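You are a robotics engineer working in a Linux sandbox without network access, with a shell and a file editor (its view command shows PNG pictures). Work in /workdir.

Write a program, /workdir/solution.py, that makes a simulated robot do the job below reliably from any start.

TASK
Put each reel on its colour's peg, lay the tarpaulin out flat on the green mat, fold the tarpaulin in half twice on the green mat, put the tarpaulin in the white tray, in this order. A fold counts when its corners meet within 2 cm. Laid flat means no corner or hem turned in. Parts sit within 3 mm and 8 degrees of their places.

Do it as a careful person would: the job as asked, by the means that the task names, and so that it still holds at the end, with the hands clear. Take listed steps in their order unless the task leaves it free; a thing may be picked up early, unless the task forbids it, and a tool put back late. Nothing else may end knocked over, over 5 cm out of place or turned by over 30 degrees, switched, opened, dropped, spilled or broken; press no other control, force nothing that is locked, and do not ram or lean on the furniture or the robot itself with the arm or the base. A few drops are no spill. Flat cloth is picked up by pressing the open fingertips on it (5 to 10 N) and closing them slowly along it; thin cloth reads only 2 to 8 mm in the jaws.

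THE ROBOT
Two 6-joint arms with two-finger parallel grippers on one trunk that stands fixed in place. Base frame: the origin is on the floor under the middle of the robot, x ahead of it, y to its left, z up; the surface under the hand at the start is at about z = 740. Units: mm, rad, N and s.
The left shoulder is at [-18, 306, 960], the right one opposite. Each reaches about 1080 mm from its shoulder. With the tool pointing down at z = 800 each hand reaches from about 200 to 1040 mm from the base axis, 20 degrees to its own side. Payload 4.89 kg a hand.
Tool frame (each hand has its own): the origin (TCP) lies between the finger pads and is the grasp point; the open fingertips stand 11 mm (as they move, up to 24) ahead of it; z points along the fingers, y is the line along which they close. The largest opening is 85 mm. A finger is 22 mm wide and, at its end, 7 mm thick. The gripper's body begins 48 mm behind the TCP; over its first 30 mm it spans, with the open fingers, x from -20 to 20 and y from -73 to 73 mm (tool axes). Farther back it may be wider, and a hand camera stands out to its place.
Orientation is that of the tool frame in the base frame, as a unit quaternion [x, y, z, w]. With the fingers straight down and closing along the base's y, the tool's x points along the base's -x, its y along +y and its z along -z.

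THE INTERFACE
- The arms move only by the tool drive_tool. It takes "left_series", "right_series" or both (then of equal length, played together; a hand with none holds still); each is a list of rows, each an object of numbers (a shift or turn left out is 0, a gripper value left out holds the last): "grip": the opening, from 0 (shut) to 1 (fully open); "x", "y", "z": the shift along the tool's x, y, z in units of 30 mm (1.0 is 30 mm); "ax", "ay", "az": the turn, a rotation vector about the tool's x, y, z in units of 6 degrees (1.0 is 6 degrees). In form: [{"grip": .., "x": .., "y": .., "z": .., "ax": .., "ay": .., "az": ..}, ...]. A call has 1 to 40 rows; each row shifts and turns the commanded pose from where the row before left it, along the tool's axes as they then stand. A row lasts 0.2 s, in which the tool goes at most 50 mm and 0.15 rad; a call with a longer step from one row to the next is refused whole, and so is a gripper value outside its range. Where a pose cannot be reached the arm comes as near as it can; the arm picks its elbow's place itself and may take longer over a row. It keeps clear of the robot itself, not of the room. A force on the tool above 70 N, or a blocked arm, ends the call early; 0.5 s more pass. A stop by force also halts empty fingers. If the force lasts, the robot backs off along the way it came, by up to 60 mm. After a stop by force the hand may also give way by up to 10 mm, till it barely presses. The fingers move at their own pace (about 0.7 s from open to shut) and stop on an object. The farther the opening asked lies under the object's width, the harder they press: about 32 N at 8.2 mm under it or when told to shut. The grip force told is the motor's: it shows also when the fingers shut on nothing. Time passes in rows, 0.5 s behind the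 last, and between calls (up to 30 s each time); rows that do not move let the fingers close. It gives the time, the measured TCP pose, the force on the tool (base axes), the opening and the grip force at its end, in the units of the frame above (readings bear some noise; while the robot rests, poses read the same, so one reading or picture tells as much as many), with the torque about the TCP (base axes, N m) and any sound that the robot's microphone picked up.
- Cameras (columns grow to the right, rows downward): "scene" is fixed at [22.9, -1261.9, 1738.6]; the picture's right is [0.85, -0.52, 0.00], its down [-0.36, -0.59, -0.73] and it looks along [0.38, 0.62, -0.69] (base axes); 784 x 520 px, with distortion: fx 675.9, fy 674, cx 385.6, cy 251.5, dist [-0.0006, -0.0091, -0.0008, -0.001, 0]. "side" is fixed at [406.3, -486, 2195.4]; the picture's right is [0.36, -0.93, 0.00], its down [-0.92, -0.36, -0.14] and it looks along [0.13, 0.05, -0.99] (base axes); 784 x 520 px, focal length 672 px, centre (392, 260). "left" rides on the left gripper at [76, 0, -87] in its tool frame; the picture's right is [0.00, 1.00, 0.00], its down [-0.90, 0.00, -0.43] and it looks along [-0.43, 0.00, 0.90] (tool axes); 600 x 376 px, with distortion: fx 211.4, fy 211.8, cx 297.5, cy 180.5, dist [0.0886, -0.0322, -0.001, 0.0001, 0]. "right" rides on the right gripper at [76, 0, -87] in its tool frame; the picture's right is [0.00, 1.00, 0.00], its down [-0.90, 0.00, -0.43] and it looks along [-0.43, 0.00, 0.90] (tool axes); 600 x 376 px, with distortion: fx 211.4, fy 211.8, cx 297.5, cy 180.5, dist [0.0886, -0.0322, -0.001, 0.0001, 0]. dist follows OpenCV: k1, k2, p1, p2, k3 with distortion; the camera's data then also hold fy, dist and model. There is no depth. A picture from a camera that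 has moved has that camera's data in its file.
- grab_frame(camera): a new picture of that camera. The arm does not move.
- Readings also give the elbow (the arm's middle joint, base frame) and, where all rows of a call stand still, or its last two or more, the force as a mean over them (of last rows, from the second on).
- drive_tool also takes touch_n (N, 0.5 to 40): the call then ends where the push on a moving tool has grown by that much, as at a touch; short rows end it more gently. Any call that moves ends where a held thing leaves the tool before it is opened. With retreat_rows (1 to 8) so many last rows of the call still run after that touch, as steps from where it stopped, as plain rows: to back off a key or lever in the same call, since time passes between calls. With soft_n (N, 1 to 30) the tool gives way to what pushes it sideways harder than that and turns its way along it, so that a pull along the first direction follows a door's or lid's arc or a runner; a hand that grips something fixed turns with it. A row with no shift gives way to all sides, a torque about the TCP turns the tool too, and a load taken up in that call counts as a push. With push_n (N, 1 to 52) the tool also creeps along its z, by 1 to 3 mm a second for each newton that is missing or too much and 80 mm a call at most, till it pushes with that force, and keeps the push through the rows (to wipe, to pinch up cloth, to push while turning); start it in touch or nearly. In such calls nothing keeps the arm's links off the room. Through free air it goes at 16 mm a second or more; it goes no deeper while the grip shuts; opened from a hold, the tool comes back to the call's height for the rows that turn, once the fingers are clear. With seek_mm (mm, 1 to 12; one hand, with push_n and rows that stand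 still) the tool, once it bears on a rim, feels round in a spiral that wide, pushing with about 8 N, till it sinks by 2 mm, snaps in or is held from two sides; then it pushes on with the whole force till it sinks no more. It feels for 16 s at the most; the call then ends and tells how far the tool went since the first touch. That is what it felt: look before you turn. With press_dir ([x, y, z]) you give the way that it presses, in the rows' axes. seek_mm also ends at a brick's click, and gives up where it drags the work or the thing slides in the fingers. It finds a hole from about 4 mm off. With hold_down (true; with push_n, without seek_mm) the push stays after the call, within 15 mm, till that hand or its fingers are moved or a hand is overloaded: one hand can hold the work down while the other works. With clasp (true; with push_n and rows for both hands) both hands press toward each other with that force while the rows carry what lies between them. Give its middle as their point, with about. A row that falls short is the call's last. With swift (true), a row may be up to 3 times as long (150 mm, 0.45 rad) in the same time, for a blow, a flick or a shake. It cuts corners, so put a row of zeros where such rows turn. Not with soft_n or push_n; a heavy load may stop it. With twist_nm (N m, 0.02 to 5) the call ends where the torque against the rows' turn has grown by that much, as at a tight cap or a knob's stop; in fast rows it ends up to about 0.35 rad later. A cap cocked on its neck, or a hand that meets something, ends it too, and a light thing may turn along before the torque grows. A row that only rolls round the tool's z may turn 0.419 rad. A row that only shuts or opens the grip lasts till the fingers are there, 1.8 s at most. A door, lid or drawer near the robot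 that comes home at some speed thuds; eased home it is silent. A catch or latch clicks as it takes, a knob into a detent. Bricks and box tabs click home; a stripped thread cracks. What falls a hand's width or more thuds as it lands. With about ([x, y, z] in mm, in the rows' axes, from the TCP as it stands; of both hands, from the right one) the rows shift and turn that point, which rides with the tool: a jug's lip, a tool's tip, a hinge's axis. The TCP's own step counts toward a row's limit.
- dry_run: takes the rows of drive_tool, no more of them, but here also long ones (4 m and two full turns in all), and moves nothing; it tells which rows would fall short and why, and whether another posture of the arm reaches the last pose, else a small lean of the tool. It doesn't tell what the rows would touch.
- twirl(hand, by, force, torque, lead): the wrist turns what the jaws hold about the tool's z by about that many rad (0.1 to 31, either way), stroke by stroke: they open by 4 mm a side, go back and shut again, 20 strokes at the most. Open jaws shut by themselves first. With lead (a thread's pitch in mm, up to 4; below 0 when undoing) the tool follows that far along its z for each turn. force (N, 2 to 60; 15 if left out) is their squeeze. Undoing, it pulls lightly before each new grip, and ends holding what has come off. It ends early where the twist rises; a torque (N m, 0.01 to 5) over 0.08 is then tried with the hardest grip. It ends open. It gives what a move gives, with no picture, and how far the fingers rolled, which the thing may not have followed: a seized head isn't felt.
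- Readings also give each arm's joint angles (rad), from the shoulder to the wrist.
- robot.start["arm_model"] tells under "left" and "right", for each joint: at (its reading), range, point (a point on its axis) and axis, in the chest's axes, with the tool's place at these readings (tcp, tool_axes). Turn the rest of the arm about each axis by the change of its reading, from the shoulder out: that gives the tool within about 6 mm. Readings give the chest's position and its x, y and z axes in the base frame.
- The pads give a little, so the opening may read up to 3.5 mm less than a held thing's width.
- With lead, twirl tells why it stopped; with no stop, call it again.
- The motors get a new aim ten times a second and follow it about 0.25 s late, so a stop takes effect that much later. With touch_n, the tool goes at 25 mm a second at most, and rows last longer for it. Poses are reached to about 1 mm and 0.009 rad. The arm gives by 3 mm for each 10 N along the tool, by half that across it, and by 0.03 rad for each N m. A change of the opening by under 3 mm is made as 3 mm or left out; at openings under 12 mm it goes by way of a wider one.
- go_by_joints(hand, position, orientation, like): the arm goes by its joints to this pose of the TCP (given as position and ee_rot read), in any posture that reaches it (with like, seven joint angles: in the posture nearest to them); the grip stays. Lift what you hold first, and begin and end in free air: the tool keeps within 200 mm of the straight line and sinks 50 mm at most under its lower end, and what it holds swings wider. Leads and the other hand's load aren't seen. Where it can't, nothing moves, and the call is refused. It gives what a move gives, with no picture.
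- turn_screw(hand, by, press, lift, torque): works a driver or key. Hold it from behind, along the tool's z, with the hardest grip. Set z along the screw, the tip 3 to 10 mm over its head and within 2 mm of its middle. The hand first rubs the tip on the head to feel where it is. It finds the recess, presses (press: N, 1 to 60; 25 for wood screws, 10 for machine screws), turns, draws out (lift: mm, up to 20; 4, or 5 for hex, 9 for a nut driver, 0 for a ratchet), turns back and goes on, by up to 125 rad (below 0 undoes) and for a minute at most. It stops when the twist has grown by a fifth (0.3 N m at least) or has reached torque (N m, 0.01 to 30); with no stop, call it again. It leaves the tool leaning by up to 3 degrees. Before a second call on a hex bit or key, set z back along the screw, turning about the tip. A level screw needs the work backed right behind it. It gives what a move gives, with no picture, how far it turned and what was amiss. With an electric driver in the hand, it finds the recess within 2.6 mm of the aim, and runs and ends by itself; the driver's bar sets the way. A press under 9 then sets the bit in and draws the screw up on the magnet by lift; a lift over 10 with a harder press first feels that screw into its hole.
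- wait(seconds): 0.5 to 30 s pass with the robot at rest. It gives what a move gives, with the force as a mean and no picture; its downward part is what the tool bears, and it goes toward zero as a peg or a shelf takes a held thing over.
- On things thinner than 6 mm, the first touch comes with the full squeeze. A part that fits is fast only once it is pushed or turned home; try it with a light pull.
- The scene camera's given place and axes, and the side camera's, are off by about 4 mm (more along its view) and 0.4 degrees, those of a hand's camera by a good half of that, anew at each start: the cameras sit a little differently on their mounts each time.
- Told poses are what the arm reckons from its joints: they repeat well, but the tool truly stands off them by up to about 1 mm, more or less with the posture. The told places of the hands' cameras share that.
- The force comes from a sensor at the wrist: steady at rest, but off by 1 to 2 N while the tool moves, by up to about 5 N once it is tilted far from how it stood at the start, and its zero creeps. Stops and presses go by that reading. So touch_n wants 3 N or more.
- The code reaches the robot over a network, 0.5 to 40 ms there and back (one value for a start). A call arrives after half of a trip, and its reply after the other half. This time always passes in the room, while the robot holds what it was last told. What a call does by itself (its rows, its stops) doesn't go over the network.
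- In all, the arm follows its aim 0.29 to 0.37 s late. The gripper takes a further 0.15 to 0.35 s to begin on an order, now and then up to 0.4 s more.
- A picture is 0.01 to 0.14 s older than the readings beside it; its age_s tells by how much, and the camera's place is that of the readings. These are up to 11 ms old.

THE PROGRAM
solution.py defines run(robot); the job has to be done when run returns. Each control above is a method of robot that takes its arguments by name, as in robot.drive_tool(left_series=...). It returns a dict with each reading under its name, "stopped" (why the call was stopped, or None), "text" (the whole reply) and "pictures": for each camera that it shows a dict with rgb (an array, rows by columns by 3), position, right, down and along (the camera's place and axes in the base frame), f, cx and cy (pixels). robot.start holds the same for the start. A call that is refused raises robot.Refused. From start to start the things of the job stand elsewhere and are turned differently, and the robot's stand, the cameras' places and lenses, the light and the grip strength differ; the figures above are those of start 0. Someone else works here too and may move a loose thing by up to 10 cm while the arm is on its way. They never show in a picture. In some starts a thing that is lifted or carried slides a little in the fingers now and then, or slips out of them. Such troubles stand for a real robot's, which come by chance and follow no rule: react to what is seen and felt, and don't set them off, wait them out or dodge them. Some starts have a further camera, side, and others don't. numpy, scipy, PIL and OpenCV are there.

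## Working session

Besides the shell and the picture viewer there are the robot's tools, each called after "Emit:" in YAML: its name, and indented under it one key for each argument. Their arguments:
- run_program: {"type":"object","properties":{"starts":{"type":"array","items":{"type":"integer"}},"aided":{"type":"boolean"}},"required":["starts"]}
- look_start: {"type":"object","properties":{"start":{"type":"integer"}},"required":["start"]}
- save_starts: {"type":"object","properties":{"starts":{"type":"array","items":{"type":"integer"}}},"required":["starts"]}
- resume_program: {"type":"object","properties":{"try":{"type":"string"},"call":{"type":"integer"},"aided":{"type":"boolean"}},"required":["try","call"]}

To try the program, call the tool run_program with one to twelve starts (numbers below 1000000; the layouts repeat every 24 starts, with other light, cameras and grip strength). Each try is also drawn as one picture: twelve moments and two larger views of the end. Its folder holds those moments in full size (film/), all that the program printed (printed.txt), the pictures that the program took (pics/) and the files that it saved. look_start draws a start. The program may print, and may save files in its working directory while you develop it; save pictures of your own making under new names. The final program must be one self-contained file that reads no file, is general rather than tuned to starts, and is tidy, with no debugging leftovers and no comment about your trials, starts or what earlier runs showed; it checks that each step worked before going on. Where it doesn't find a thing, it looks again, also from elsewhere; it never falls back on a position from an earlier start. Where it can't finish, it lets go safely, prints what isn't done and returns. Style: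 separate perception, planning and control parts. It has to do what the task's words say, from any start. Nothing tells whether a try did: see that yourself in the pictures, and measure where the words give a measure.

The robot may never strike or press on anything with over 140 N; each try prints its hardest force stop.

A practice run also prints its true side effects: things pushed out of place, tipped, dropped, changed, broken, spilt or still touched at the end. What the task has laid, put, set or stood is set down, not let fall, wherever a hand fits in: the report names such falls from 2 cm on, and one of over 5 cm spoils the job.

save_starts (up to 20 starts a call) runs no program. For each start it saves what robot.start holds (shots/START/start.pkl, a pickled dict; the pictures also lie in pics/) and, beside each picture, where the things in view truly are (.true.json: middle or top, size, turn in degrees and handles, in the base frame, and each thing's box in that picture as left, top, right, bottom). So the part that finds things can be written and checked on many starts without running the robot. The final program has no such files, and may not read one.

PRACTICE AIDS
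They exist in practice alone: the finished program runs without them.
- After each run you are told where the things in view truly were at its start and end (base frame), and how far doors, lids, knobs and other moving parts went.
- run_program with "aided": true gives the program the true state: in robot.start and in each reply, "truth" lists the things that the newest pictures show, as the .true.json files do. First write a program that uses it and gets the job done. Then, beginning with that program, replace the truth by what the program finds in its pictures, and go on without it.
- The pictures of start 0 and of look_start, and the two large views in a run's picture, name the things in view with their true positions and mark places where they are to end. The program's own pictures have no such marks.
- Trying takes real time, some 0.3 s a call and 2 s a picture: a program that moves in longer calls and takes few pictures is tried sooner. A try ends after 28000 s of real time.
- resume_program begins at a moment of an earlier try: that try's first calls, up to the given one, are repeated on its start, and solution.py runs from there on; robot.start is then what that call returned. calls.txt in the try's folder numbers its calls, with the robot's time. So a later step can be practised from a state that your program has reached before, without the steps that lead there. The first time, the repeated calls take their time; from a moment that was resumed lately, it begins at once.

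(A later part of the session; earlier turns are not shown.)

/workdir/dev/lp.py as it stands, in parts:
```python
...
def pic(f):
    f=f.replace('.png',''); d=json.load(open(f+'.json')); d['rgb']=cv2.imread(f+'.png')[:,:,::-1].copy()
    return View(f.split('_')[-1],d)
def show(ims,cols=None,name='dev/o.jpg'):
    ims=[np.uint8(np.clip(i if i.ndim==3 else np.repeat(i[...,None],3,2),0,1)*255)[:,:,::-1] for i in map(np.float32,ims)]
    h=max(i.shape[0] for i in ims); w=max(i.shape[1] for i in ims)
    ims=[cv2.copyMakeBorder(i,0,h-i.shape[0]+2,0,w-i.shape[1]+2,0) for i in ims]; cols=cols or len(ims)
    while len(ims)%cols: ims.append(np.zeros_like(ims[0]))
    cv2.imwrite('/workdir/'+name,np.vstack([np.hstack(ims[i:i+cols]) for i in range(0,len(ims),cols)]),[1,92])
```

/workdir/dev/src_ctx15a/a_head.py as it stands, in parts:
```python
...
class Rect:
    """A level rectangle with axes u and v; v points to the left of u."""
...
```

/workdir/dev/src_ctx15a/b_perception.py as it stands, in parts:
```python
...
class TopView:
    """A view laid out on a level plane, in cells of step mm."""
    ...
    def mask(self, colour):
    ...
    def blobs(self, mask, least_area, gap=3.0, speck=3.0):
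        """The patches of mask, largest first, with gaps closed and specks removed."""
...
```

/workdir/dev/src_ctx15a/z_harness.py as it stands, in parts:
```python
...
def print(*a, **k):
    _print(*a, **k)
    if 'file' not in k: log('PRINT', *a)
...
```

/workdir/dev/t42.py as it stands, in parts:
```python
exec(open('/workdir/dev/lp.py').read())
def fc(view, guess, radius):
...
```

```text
truly, at the start (base frame, mm): red strap reel middle [743.0, 178.0, 755.0], turned 76.0 degrees; yellow strap reel middle [728.0, 97.0, 755.0], turned 140.0 degrees; green strap reel middle [783.0, 64.0, 755.0], turned -169.0 degrees; black strap reel middle [654.0, 146.0, 755.0], turned 61.0 degrees; tarpaulin middle [685.0, 523.0, 741.0], its own corners [[866.0, 649.0, 760.0], [516.0, 649.0, 720.0], [506.0, 390.0, 746.0], [864.0, 396.0, 741.0]], 99% lying open; green mat top [660.0, 190.0, 742.0], turned -90.0 degrees; white tray top [703.0, -145.0, 745.0], turned -90.0 degrees; white tray middle [665.0, -145.0, 758.0], turned -90.0 degrees; spare servo middle [582.0, -305.0, 750.0], turned -82.0 degrees
truly, at the end (base frame, mm): red strap reel middle [540.0, -71.0, 758.0], turned 75.0 degrees; yellow strap reel middle [541.0, -120.0, 758.0], turned 139.0 degrees; green strap reel middle [541.0, -170.0, 758.0], turned 164.0 degrees; black strap reel middle [541.0, -219.0, 758.0], turned 61.0 degrees; tarpaulin middle [703.0, -142.0, 753.0], its own corners [[647.0, -56.0, 749.0], [646.0, -61.0, 748.0], [641.0, -57.0, 746.0], [653.0, -62.0, 746.0]], 24% lying open; green mat top [660.0, 190.0, 742.0], turned -90.0 degrees; white tray top [703.0, -145.0, 745.0], turned -90.0 degrees; spares box left front ear middle [575.0, -387.0, 741.0], turned to -0.0 degrees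 (shut 90.0, open 0.0); spares box inner wall middle [516.0, -500.0, 741.0], turned to -0.0 degrees (shut 90.0, open 0.0); spare servo middle [582.0, -305.0, 750.0], turned -82.0 degrees; spares box wall top middle [545.0, -500.0, 741.0], turned to -0.0 degrees (shut 90.0, open 0.0); spares box front wall middle [575.0, -500.0, 741.0], turned to -0.0 degrees (shut 90.0, open 0.0); spares box left side middle [664.0, -387.0, 741.0], turned to -0.0 degrees (shut 90.0, open 0.0); spares box middle [664.0, -500.0, 741.0], turned -90.0 degrees; bearing packet middle [690.0, -305.0, 749.0], turned -96.0 degrees; spares box right front ear middle [575.0, -613.0, 741.0], turned to -0.0 degrees (shut 90.0, open 0.0)
truly, parts that move: spares box left front ear turns from 90 (shut) to 0 (open) degrees: -0 at the start, -0 to -0 on the way, -0 at the end; spares box left side turns from 90 (shut) to 0 (open) degrees: -0 at the start, -0 to -0 on the way, -0 at the end; spares box inner wall turns from 90 (shut) to 0 (open) degrees: -0 at the start, -0 to -0 on the way, -0 at the end; spares box wall top turns from 90 (shut) to 0 (open) degrees: -0 at the start, -0 to -0 on the way, -0 at the end; spares box front wall turns from 90 (shut) to 0 (open) degrees: -0 at the start, -0 to -0 on the way, -0 at the end; spares box left back ear turns from 90 (shut) to 0 (open) degrees: 0 at the start, 0 to 0 on the way, 0 at the end; spares box left lid wing turns from 90 (shut) to 0 (open) degrees: 0 at the start, 0 to 0 on the way, 0 at the end; spares box right front ear turns from 90 (shut) to 0 (open) degrees: -0 at the start, -0 to -0 on the way, -0 at the end
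Done.

start 2423: the program ran to its end; ended at 359 s after 184 calls; force stops 0; side effects: none; picture: runs/064_start2423/film.png
truly, at the start (base frame, mm): red strap reel middle [778.0, 66.0, 755.0], turned -133.0 degrees; yellow strap reel middle [866.0, 92.0, 755.0], turned 13.0 degrees; green strap reel middle [810.0, 181.0, 755.0], turned 76.0 degrees; black strap reel middle [829.0, 263.0, 755.0], turned 41.0 degrees; tarpaulin middle [824.0, 571.0, 741.0], its own corners [[1013.0, 699.0, 754.0], [662.0, 697.0, 740.0], [637.0, 450.0, 744.0], [998.0, 434.0, 742.0]], 100% lying open; green mat top [810.0, 240.0, 742.0], turned -90.0 degrees; white tray top [853.0, -95.0, 745.0], turned -90.0 degrees; white tray middle [815.0, -95.0, 758.0], turned -90.0 degrees; spare servo middle [732.0, -255.0, 750.0], turned -82.0 degrees
truly, at the end (base frame, mm): red strap reel middle [690.0, -22.0, 758.0], turned -133.0 degrees; yellow strap reel middle [690.0, -70.0, 758.0], turned 13.0 degrees; green strap reel middle [690.0, -119.0, 758.0], turned 76.0 degrees; black strap reel middle [690.0, -169.0, 758.0], turned 41.0 degrees; tarpaulin middle [852.0, -91.0, 753.0], its own corners [[794.0, -6.0, 749.0], [792.0, -13.0, 749.0], [790.0, -8.0, 746.0], [803.0, -10.0, 746.0]], 24% lying open; green mat top [810.0, 240.0, 742.0], turned -90.0 degrees; white tray top [853.0, -95.0, 745.0], turned -90.0 degrees; spare servo middle [732.0, -255.0, 750.0], turned -82.0 degrees; spares box inner wall middle [666.0, -450.0, 741.0], turned to -0.0 degrees (shut 90.0, open 0.0); spares box left front ear middle [725.0, -337.0, 741.0], turned to -0.0 degrees (shut 90.0, open 0.0); spares box wall top middle [695.0, -450.0, 741.0], turned to -0.0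 degrees (shut 90.0, open 0.0); spares box front wall middle [725.0, -450.0, 741.0], turned to -0.0 degrees (shut 90.0, open 0.0)
truly, parts that move: spares box left front ear turns from 90 (shut) to 0 (open) degrees: -0 at the start, -0 to -0 on the way, -0 at the end; spares box left side turns from 90 (shut) to 0 (open) degrees: -0 at the start, -0 to -0 on the way, -0 at the end; spares box inner wall turns from 90 (shut) to 0 (open) degrees: -0 at the start, -0 to -0 on the way, -0 at the end; spares box wall top turns from 90 (shut) to 0 (open) degrees: -0 at the start, -0 to -0 on the way, -0 at the end; spares box front wall turns from 90 (shut) to 0 (open) degrees: -0 at the start, -0 to -0 on the way, -0 at the end; spares box left back ear turns from 90 (shut) to 0 (open) degrees: 0 at the start, 0 to 0 on the way, 0 at the end; spares box left lid wing turns from 90 (shut) to 0 (open) degrees: 0 at the start, 0 to 0 on the way, 0 at the end; spares box back wall turns from 90 (shut) to 0 (open) degrees: -0 at the start, -0 to -0 on the way, -0 at the end
Done.
```

```bash
cd /workdir && python3 - <<'E'
import numpy as np, itertools
D={2412:[[693,-9,746],[706,-14,746],[697,-15,753],[698,-14,748]],
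2413:[[653,-53,750],[654,-61,749],[652,-53,746],[658,-57,746]],
2414:[[548,-104,763],[547,-111,762],[545,-106,761],[548,-113,758]],
2415:[[700,-1,752],[699,-9,750],[695,-3,749],[702,-6,746]],
2416:[[701,-106,750],[699,-113,749],[695,-109,746],[708,-112,746]],
2417:[[647,44,749],[649,37,748],[646,46,746],[658,42,746]],
2418:[[699,-107,750],[700,-116,749],[694,-109,747],[706,-115,746]],
2419:[[546,-109,748],[546,-116,749],[538,-109,746],[552,-111,746]],
2420:[[700,-59,751],[699,-66,751],[691,-62,748],[701,-67,746]],
2421:[[697,-61,748],[697,-67,749],[689,-63,746],[702,-66,746]],
2422:[[647,-56,749],[646,-61,748],[641,-57,746],[653,-62,746]],
2423:[[794,-6,749],[792,-13,749],[790,-8,746],[803,-10,746]]}
for k,v in D.items():
    v=np.array(v,float); print(k, round(max(np.linalg.norm(a-b) for a,b in itertools.combinations(v,2)),1))
E
ls runs/064_start2414 runs/064_start2414/film; cat runs/064_start2416/printed.txt
```

```text
2412 13.9
2413 8.8
2414 10.3
2415 8.3
2416 13.3
2417 12.6
2418 13.5
2419 14.1
2420 11.4
2421 13.3
2422 13.0
2423 13.2
runs/064_start2414:
calls.txt
film
film.png
pics
printed.txt
solution.py

runs/064_start2414/film:
00_0s.png
01_22s.png
02_42s.png
03_68s.png
04_86s.png
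05_105s.png
06_122s.png
07_152s.png
08_182s.png
09_227s.png
10_267s.png
11_304s.png
The black reel: it slipped out of the fingers.
The green reel: stopped in row 4 (left hand): the held thing left the tool; the commanded pose is now the measured one.
Done.
```

View /workdir/runs/064_start2414/film.png

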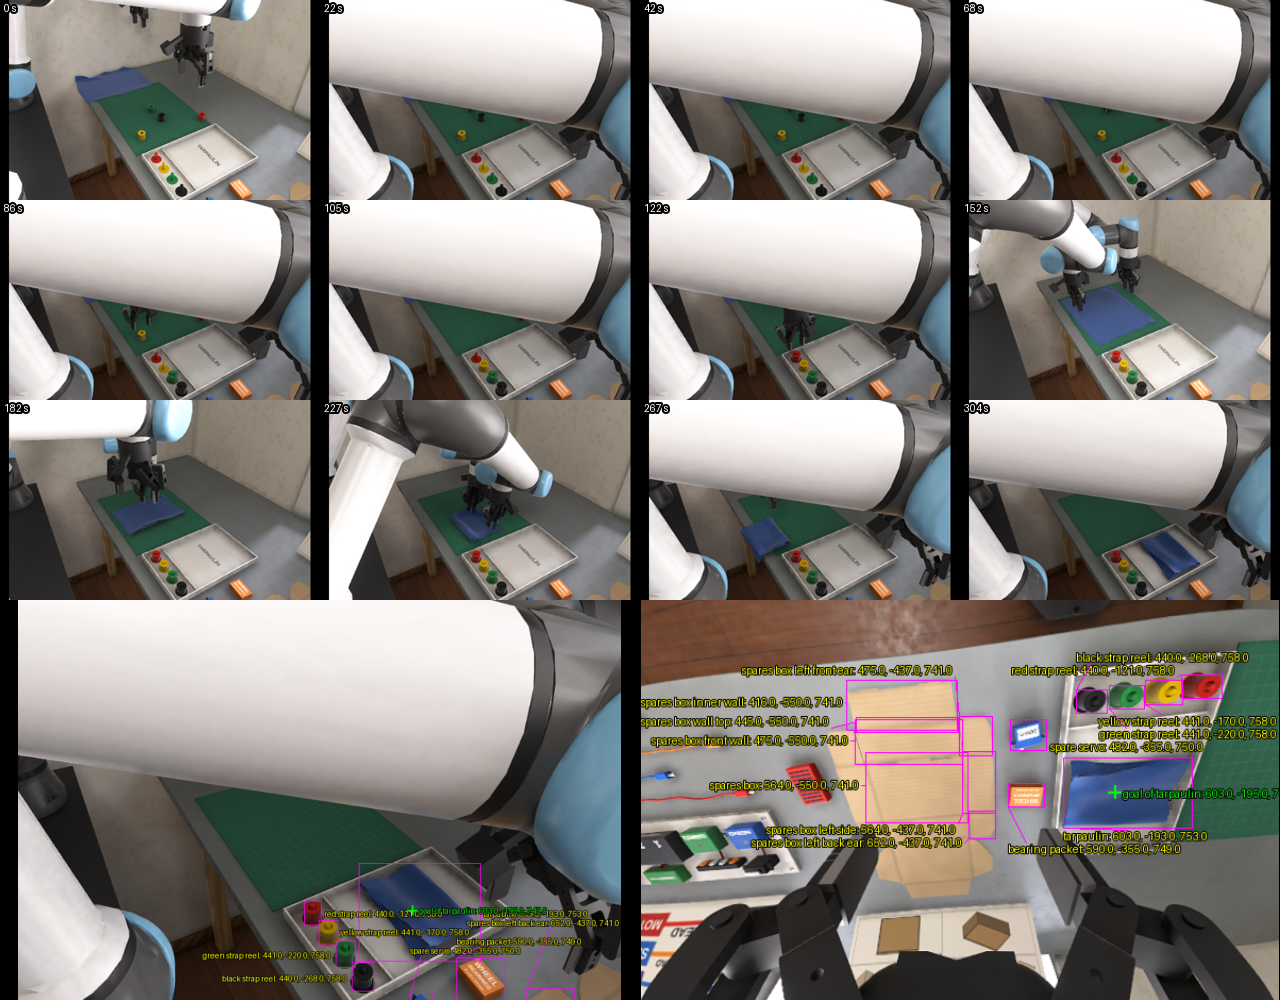

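View /workdir/runs/064_start2416/film.png

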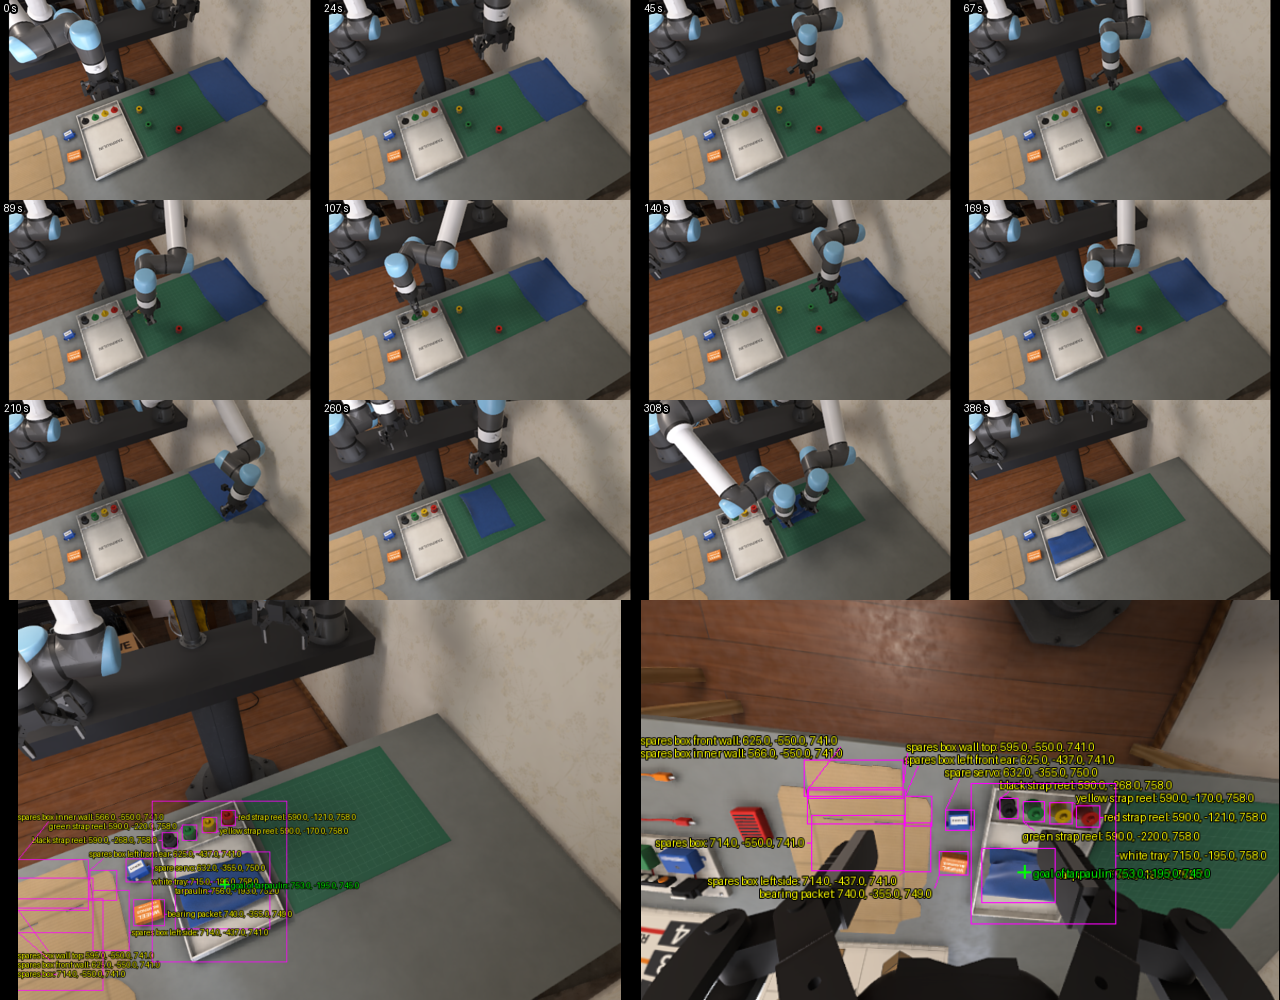

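```bash
cd /workdir && ls runs/064_start2414/pics | tail -8; python3 - <<'E'
from PIL import Image
import glob
a=Image.open('runs/064_start2414/film/11_304s.png').convert('RGB')
print(a.size)
ps=sorted(glob.glob('runs/064_start2414/pics/*.png'))[-2:]
ims=[a.crop((400,290,700,500)).resize((900,630),Image.LANCZOS)]+[Image.open(p).convert('RGB') for p in ps]
W=Image.new('RGB',(1500,760))
W.paste(ims[0],(0,0))
for i,m in enumerate(ims[1:]): W.paste(m.resize((600,376)),(900,380*i))
W.save('dev/o.jpg',quality=88)
E
```

```text
166_left.json
166_left.png
174_left.json
174_left.png
182_left.json
182_left.png
195_left.json
195_left.png
(640, 400)
```

View /workdir/dev/o.jpg

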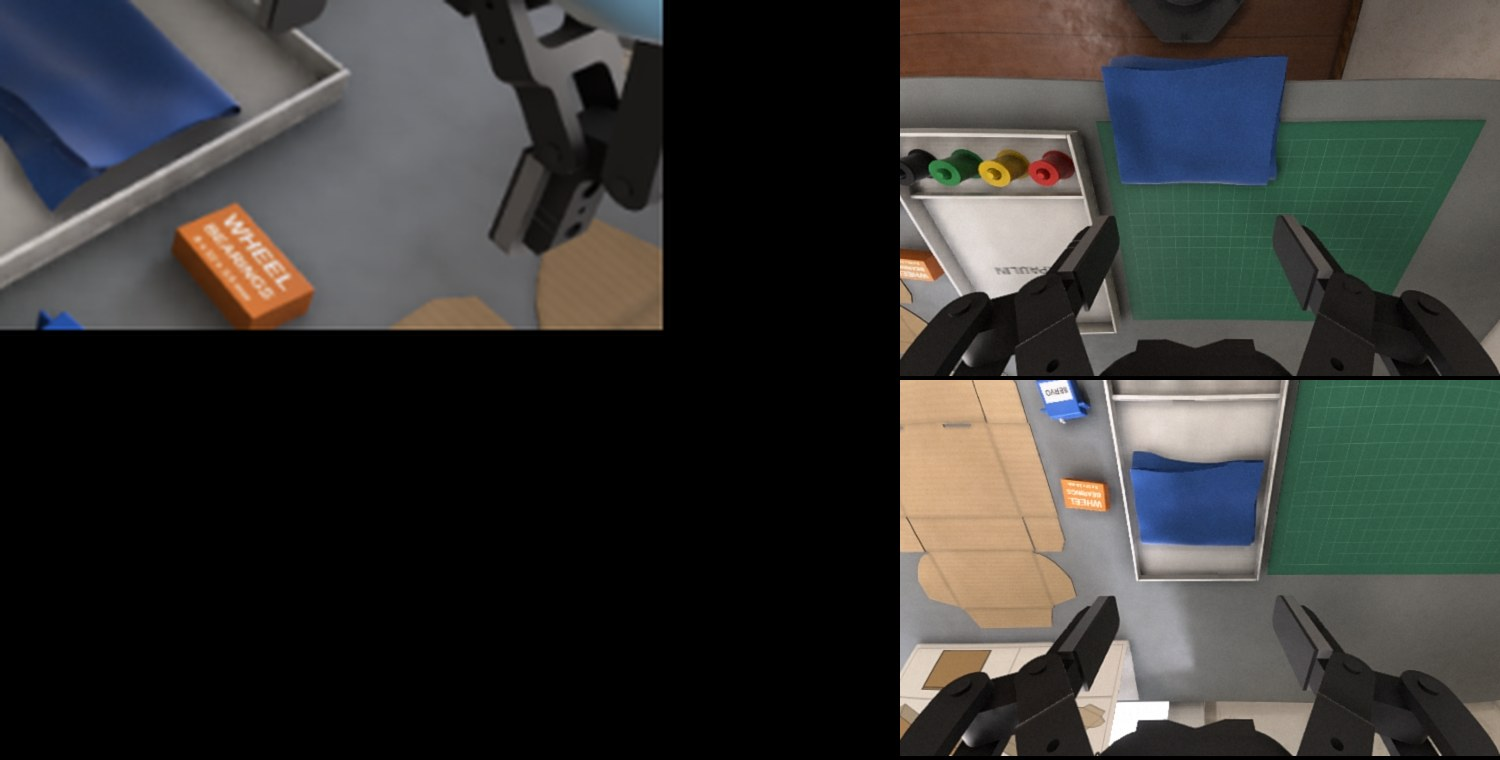

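```bash
cd /workdir && cat dev/lp.py; grep -n "class TopView" -A45 solution.py | head -90
```

```text
import sys,pickle,json,glob,time,os
exec(''.join(open(f).read() for f in sorted(glob.glob('/workdir/dev/src/[a-e]_*.py'))))
np.set_printoptions(precision=2,suppress=True,linewidth=200)
def pic(f):
    f=f.replace('.png',''); d=json.load(open(f+'.json')); d['rgb']=cv2.imread(f+'.png')[:,:,::-1].copy()
    return View(f.split('_')[-1],d)
def show(ims,cols=None,name='dev/o.jpg'):
    ims=[np.uint8(np.clip(i if i.ndim==3 else np.repeat(i[...,None],3,2),0,1)*255)[:,:,::-1] for i in map(np.float32,ims)]
    h=max(i.shape[0] for i in ims); w=max(i.shape[1] for i in ims)
    ims=[cv2.copyMakeBorder(i,0,h-i.shape[0]+2,0,w-i.shape[1]+2,0) for i in ims]; cols=cols or len(ims)
    while len(ims)%cols: ims.append(np.zeros_like(ims[0]))
    cv2.imwrite('/workdir/'+name,np.vstack([np.hstack(ims[i:i+cols]) for i in range(0,len(ims),cols)]),[1,92])
233:class TopView:
234-    """A view laid out on a level plane, in cells of step mm."""
235-
236-    def __init__(self, view, area, z, step=1.0):
237-        a, b = (np.arange(-half, half, step) for half in area.size / 2)
238-        self.area, self.z, self.step, self.eye = area, z, step, view.position
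239-        self.mat_greenness = view.mat_greenness
240-        self.points = area.at(a[:, None, None], b[None, :, None], z)
241-        colours, self.seen = view.sample(self.points)
242-        self.rgb = cv2.GaussianBlur(colours, (0, 0), 0.8) / view.mat_brightness
243-
244-    def mask(self, colour):
245-        red, green, blue = np.moveaxis(self.rgb, -1, 0)
246-        bright = self.rgb.max(-1)
247-        saturation = 1 - self.rgb.min(-1) / bright
248-        if colour == 'green':
249-            found = (greenness(self.rgb) > 0.12) & (green - red > 0.27 * bright) & (bright > 0.3)
250-        elif colour == 'vivid green':
251-            found = (greenness(self.rgb) > self.mat_greenness + 0.1) & (bright > 0.45)
252-        elif colour == 'blue':
253-            found = (blue - green > 0.11 * bright) & (blue - red > np.where(bright < 2.2, 0.2, 0.42) * bright)
254-        elif colour == 'red':
255-            found = red - np.maximum(green, blue) > 0.5 * bright
256-        elif colour == 'yellow':
257-            found = (np.minimum(red, green) - blue > 0.42 * bright) & (red > 0.85 * green)
258-        elif colour == 'deep black':
259-            found = (bright < 0.48) & ((saturation < 0.33) | (bright < 0.2))
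260-        else:
261-            found = (bright < 0.68) & (saturation < 0.33)
262-        return found & self.seen
263-
264-    def columns(self, columns):
265-        """The cells in which upright cylinders, each (place, radius, top), show."""
266-        covered = np.zeros(self.seen.shape, np.uint8)
267-        for place, radius, top in columns:
268-            for z in np.arange(TRAY_FLOOR_Z, top + 1, 2.0):
269-                scale = (self.eye[2] - self.z) / (self.eye[2] - z)
270-                cell = (self.area.local(self.eye + scale * (place - self.eye)) + self.area.size / 2) / self.step
271-                cv2.circle(covered, (round(cell[1]), round(cell[0])), round(radius * scale / self.step), 1, -1)
272-        return covered > 0
273-
274-    def blobs(self, mask, least_area, gap=3.0, speck=3.0):
275-        """The patches of mask, largest first, with gaps closed and specks removed."""
276-        mask = np.uint8(mask)
277-        for operation, size in ((cv2.MORPH_CLOSE, gap), (cv2.MORPH_OPEN, speck)):
278-            mask = cv2.morphologyEx(mask, operation, self._disc(size))
```

```bash
cd /workdir && cat > dev/ends.py <<'E'
exec(open('/workdir/dev/lp.py').read())
run=sys.argv[1]; ims=[]
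for d in sorted(glob.glob(f'runs/{run}_start*')):
    f=sorted(glob.glob(d+'/pics/*.png'))[-1]
    v=pic(f)
    # centre: blue blob
    c=v.position+v.along*((752-v.position[2])/v.along[2]) if hasattr(v,'along') else v.position
    t=TopView(v,Rect(np.array(v.position[:2]),0,(700,700)),752,2.0)
    b=t.blobs(t.mask('blue'),5000)
    r=cv2.minAreaRect(np.float32(b[0].outline[:,:2]))
    ang=np.radians(r[2]); 
    if r[1][0]>r[1][1]: ang+=np.pi/2
    ang=(ang+np.pi/2)%np.pi-np.pi/2
    t=TopView(v,Rect(np.array(r[0]),ang,(170,230)),752,0.6)
    im=t.rgb/np.percentile(t.rgb[t.mask('blue')].max(-1),95)*0.95
    im=np.float32(np.clip(im,0,1)).copy()
    for k in range(0,170,10): im[int(k/.6),:6]=(1,0,0); im[int(k/.6),-6:]=(1,0,0)
    cv2.putText(im,d.split('start')[-1],(150,20),0,.6,(1,0,0),2)
    ims.append(im)
show(ims,4)
E
python3 dev/ends.py 064
```

```text
(no output)
```

View /workdir/dev/o.jpg

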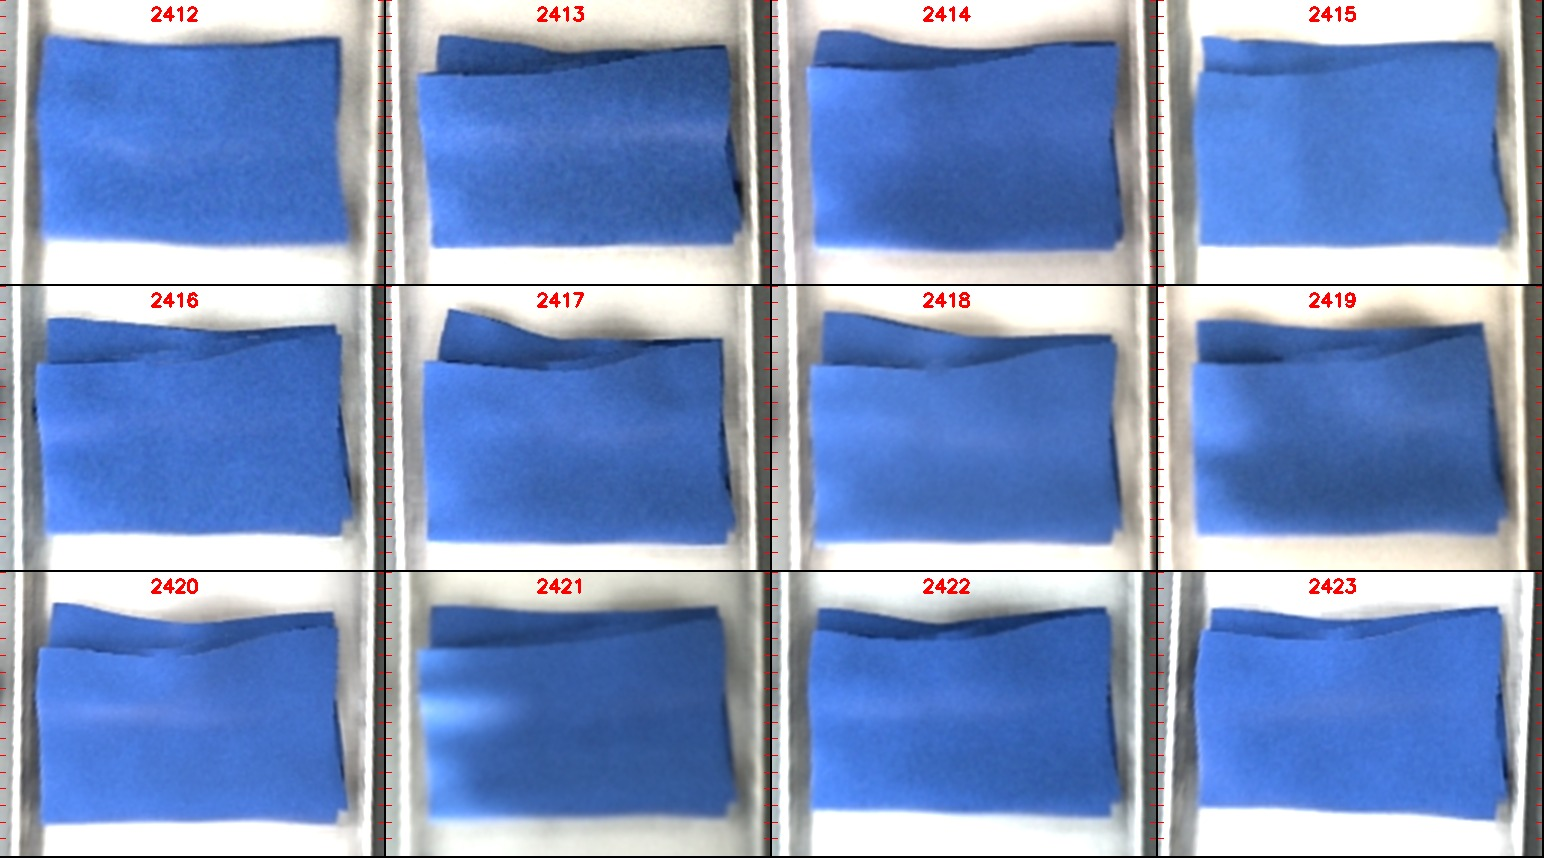

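```bash
cd /workdir && cat dev/src/a_head.py | sed -n 1,75p; sed -n '/^class Job/,$p' dev/src/e_job.py | grep -n "def " 
```

```text
"""Put the reels on their pegs, then lay out, fold and stow the tarpaulin.

Lengths are in mm, angles in rad, and places in the robot's base frame.
"""
import copy
import itertools
import math
import re
from collections import namedtuple

import cv2
import numpy as np
from scipy.ndimage import gaussian_filter1d
from scipy.optimize import least_squares
from scipy.spatial.transform import Rotation

# The things of the job.
TABLE_Z = 740.0
MAT_Z = TABLE_Z + 2
MAT_SIZE = (330.0, 410.0)
TRAY_FLOOR_Z = TABLE_Z + 5
TRAY_RIM_Z = TABLE_Z + 36
TRAY_SIZE = (330.0, 210.0)
BAY_SIZE = (240.0, 198.0)
PEG_TOP_Z = TABLE_Z + 39
PEGS_TO_TRAY = 125.0
PEGS_TO_BAY = 163.0
PEGS_TO_DIVIDER = 39.0
WALL = 4.0
PEG_RADIUS = 5.0
DISC_RADIUS = 17.9
REEL_RADIUS = 14.5
REEL_HEIGHT = 26.0
TARP_SIZE = (270.0, 360.0)
BULGE = 5.0
COLOURS = ('black', 'green', 'yellow', 'red')

# The robot.
HANDS = ('left', 'right')
FULL_OPENING = 85.0
CAMERA_IN_TOOL = np.array([76.0, 0.0, -87.0])


class Failed(Exception):
    """A step did not work."""


# ======================================================================
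# Geometry
# ======================================================================

UP = np.array([0.0, 0.0, 1.0])
Pose = namedtuple('Pose', 'p R')


def length(vector):
    return math.sqrt(vector @ vector)


def unit(vector):
    return vector / length(vector)


def heading(angle):
    return np.array([math.cos(angle), math.sin(angle), 0.0])


def bearing(vector):
    return math.atan2(vector[1], vector[0])


def left_of(vector):
    return np.array([-vector[1], vector[0], 0.0])


4:    def __init__(self, robot):
14:    def steps(self):
23:    def search(self, find, point, height, what, yaw=None):
35:    def survey(self):
44:        def overview(view):
60:    def locate_tray(self):
63:        def tray_and_pegs(view):
70:    def note_reels(self, view, area):
76:    def calibrate(self, hand):
92:    def note_pegs(self, found):
101:    def put_on_peg(self, colour):
125:    def look_for_reel(self, colour):
129:        def reel_in(view):
139:    def sits_on_peg(self, colour):
146:    def reel_plan(self, colour):
153:    def inspect_reel(self, colour):
177:    def rescue(self, colour, square, upright):
204:    def nudge(self, colour, square, columns):
214:    def carry_reel(self, colour, plan):
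227:    def seat(self, colour, plan):
244:    def measure(self, expected):
246:        def whole_sheet(view):
253:    def slide(self, plan):
259:    def arrange(self):
273:    def lay_out(self):
285:    def corner_gaps(self, plan):
302:    def fold(self):
319:    def check_fold(self, expected):
324:    def check_shape(self, place, where):
332:    def half_turn(self):
336:    def loose_side(self):
340:    def jut_out(self, flat, overhangs):
363:    def carry_by_hem(self, overhangs, plans):
365:        def usable(plan):
384:    def fold_again(self):
396:    def match_corners(self, plan, side):
415:    def corner_offset(self, plan, side):
430:    def stow(self):
444:    def let_go(self):
455:def run(robot):
```

```bash
cd /workdir && sed -n '1,45p' dev/src/e_job.py; sed -n '/def lay_out/,$p' dev/src/e_job.py
```

```text
# ======================================================================
# The job
# ======================================================================

FLAT = 10.0
EVEN = 18.0
MET = 4.5
SURPLUS = 7.5
SIZE_TOLERANCE = 25.0


class Job:
    """The steps of the job, each checked before the next begins."""

    def __init__(self, robot):
        self.rig = Rig(robot)
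        self.space = self.hands = self.tray = self.pegs = self.tarp = self.sheet = self.edge = None
        self.open_side = self.lower_shift = None
        self.reels = {}
        self.vain_places = {colour: [] for colour in COLOURS}
        self.seated = set()
        self.tried, self.nudged = [], []
        self.folds_done = 0

    def steps(self):
        return ([('finding the mat, the tray and the reels', self.survey)]
                + [(f'the {colour} reel on its peg', lambda colour=colour: self.put_on_peg(colour))
                   for colour in COLOURS]
                + [('laying the tarpaulin out', self.lay_out), ('the first fold', self.fold),
                   ('the second fold', self.fold_again), ('the tarpaulin in the tray', self.stow)])

    # ---- looking

    def search(self, find, point, height, what, yaw=None):
        """Look down at point, and then from places around it, till find(view) gives something."""
        mat = self.space.mat
        yaw = mat.angle if yaw is None else yaw
        for a, b, rise in ((0, 0, 1.0), (-60, 40, 1.15), (60, -60, 1.15), (0, -140, 1.3), (-120, 0, 1.3)):
            spot = at_height(point + a * mat.u + b * mat.v, MAT_Z)
            view = self.rig.look(self.hands, spot, rise * height, yaw, ahead=0.19 * height)
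            found = None if view is None else find(view)
            if found is not None:
                return found
        raise Failed(f'{what} was not found')

    def lay_out(self):
        mat = self.space.mat
        expected = Rect(self.tarp, mat.angle + math.pi / 2, TARP_SIZE)
        sheet = self.search(lambda view: find_sheet(view, expected, MAT_Z), mat.at(0, MAT_SIZE[1] / 2 - 40), 480,
                            'the tarpaulin')
        edge = sheet.corners[0] - sheet.corners[3]
        inward = left_of(unit(edge))
        rect = Rect((sheet.corners[0] + sheet.corners[3] + inward * TARP_SIZE[0]) / 2, bearing(inward), TARP_SIZE)
        place = place_for_fold(self.space, rect)
        self.slide(place and plan_pull(self.space, rect, place))
        self.arrange()

    def corner_gaps(self, plan):
        """How far apart the corners would come to lie, judged from the lifted fold; None if they are not seen."""
        rig = self.rig
        tips = {hand: at_height(rig.tips(hand), MAT_Z + 1) for hand in HANDS}
        along = unit(tips['left'] - tips['right'])
        spread = self.sheet.rect.size[1] / 2 - FOLD_OPENING / 2 - 0.8 * plan.track[0][1]
        gaps = []
        for hand, outward in zip(HANDS, (along, -along)):
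            view = rig.view(hand)
            corners = [find_corner(view, tips[hand] + 18 * outward + spread * side, unit(outward + side))
                       for side in (plan.direction, -plan.direction)]
            if any(corner is None for corner in corners):
                return None
            gaps.append([(corners[1] - corners[0]) @ along,
                         np.diff([abs((corner - tips[hand]) @ left_of(along)) for corner in corners])[0]])
        return np.array(gaps)

    def fold(self):
        rig = self.rig
        for _ in range(6):
            plan = self.arrange()
            if rig.pinch(plan):
                paths = rig.tent(plan)
                gaps = self.corner_gaps(plan) if paths else None
                if gaps is not None and np.linalg.norm(gaps, axis=1).max() < EVEN and rig.carry(paths):
                    rig.let_slip(HANDS, RELEASE_OPENING)
                    self.open_side, self.lower_shift = -plan.direction, lower_layer_shift(self.sheet, plan.direction)
                    return self.check_fold(plan.result)
                rig.put_back(plan)
            else:
                rig.unpinch(plan)
            self.measure(self.sheet.rect)
        raise Failed('the hands got no even hold of the tarpaulin')

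    def check_fold(self, expected):
        self.folds_done += 1
        self.measure(expected)
        self.check_shape(self.space.mat, 'on the mat')

    def check_shape(self, place, where):
        """The tarpaulin has to have the size that its folds give it, and to lie within place."""
        size = np.divide(TARP_SIZE, (self.folds_done, 2))
        if np.abs(np.sort(self.sheet.rect.size) - np.sort(size)).max() > SIZE_TOLERANCE:
            raise Failed(f'it does not lie neatly folded {where}')
        if place.margin(self.sheet.corners) < -15:
            raise Failed(f'it does not lie wholly {where}')

    def half_turn(self):
        self.slide(plan_half_turn(self.space, self.sheet.rect))
        self.open_side = -self.open_side

    def loose_side(self):
        """1 if the loose corners lie on the left, seen from the table's edge, and -1 if on the right."""
        return 1 if self.open_side @ self.space.mat.v > 0 else -1

    def jut_out(self, flat, overhangs):
        """Slide the folded sheet, whose shape is that of flat, till its near hem juts out over the table's edge.

        A humped sheet looks shorter than it is, and one that juts out too far slides off the table.
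        """
        mat = self.space.mat
        lengths = np.linalg.norm(flat.corners[[0, 3]] - flat.corners[[1, 2]], axis=1)
        lengths = lengths.clip(TARP_SIZE[0] / self.folds_done - 4)
        room = (mat.size[1] - flat.rect.size[1]) / 2 - 18
        side = np.clip((40 - mat.at(-mat.size[0] / 2, 0)[1]) / mat.v[1], -room, room)
        if self.edge is None:
            self.edge = self.search(lambda view: find_table_edge(view, mat, side), mat.at(-mat.size[0] / 2, side), 300,
                                    "the table's edge")
        for _ in range(5):
            self.sheet = straightened(self.sheet, lengths)
            depths, along = self.edge.local(self.sheet.corners[[0, 3]]).T
            if np.all(abs(depths + overhangs) < 4.5) and abs(along.mean() - side) < 15:
                return Station(self.edge.at(-SCOOP_GAP, along.mean(), TABLE_Z + 5), self.edge.angle, SCOOP_LEAN)
            now = self.sheet.rect
            self.slide(plan_shift(self.space, [now, over_the_edge(self.sheet, self.edge, side, overhangs)],
                                  min(0.0, 70 - now.size[0] / 2)))
        raise Failed("its hem does not come to lie along the table's edge")

    def carry_by_hem(self, overhangs, plans):
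        """Take all layers of the near hem at the table's edge, and carry it by the first usable of plans(grasp)."""
        def usable(plan):
            paths = hem_paths(plan.grips, scoop(plan.grasp) + plan.stations)
            rig.make_room(paths)
            return rig.reaches(paths)

        rig = self.rig
        flat = self.sheet = sheet_facing(self.sheet, self.space.mat.u)
        for more in (0, 2.5, 5):
            grasp = self.jut_out(flat, overhangs + more)
            plan = next(filter(usable, plans(grasp)), None)
            if plan is None:
                raise Failed("the hands cannot reach the hem at the table's edge")
            if rig.take_hem(plan, 2 ** self.folds_done) and rig.carry(hem_paths(plan.grips, plan.stations)):
                return plan
            print('The fingers did not hold the whole hem.')
            rig.leave_hem(plan)
            self.measure(self.sheet.rect)
        raise Failed('the fingers got no hold of its hem')

    def fold_again(self):
        if self.lower_shift @ self.space.mat.u > 2:
            self.half_turn()
        side = self.loose_side()
        plan = self.carry_by_hem(np.full(2, OVERHANG),
                                 lambda grasp: second_fold_plans(self.space, self.sheet, grasp, side))
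        plan = self.match_corners(plan, side)
        self.rig.let_slip(plan.grips, HEM_RELEASE)
        end, size = plan.stations[-1], self.sheet.rect.size / (2, 1)
        middle = end.point + (flap(self.sheet, plan.grasp) - size[0] / 2) * heading(end.angle)
        self.check_fold(Rect(middle, end.angle, size))

    def match_corners(self, plan, side):
        """Lay the held hem down anew till its corner at side is over the one beneath it; returns the last plan."""
        missing = 0.0
        for _ in range(5):
            seen = self.corner_offset(plan, side)
            if seen is None:
                break
            offset, surplus = seen
            if length(offset + (missing, 0)) < MET and surplus > SURPLUS:
                # The hands are in place, yet the lower half is too long: the jaws hold less cloth than was meant.
                missing = surplus - offset[0]
            offset[0] += missing
            if length(offset) < MET:
                break
            plan = corrected(plan, *(0.6 * offset))
            if not self.rig.carry(hem_paths(plan.grips, plan.stations[-2:3:-1] + plan.stations[3:])):
                break
        return plan

    def corner_offset(self, plan, side):
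        """How far the held corner at side has to move ahead and to the left, and how much longer the lower half is.

        None where the camera of the hand that holds that corner has no steep view of it.
        """
        hand = 'left' if side > 0 else 'right'
        if plan.grips[hand].slant > 0.46:
            return None
        held, view = Rect(self.rig.tips(hand), plan.stations[-1].angle, (0, 0)), self.rig.view(hand)
        landing = held.at(flap(self.sheet, plan.grasp) + FALL_SHORT[0], side * (HEM_INSET + FALL_SHORT[1]), MAT_Z + 2)
        corner, crease = find_corner(view, landing, unit(held.u + side * held.v)), find_crease(view, held, side)
        if corner is None or crease is None:
            return None
        return held.local(corner) - held.local(landing), 2 * (held.local(corner)[0] - crease) - TARP_SIZE[0]

    def stow(self):
        self.locate_tray()
        bay, overhangs = self.tray.bay.facing(self.space.mat.u), np.full(2, OVERHANG)
        if both_reach(self.space, bay):
            self.half_turn()
            overhangs += np.array([7, 0])[::self.loose_side()]
        plan = self.carry_by_hem(overhangs, lambda grasp: stow_plans(self.space, self.sheet, grasp, bay))
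        if len(plan.grips) == 2:
            self.rig.lay_hem(plan)
        else:
            self.rig.let_slip(plan.grips, HEM_RELEASE)
        self.measure(bay.grown(-10))
        self.check_shape(bay, 'in the tray')

    def let_go(self):
        """Set down whatever is held, and take both hands away."""
        if self.space is None:
            return
        for hand in HANDS:
            if 1.2 < self.rig.opening(hand) < REEL_RELEASE - 4:
                self.rig.set_down(hand)
        for hand in HANDS:
            self.rig.park(hand, [self.rig.pose(other_hand(hand))])


def run(robot):
    job = Job(robot)
    steps = job.steps()
    for number, (_, step) in enumerate(steps):
        try:
            step()
        except (Failed, robot.Refused) as failure:
            print(f'Stopped: {failure}.')
            print('Not done: ' + '; '.join(name for name, _ in steps[number:]) + '.')
            break
    else:
        print('Done.')
    job.let_go()
```

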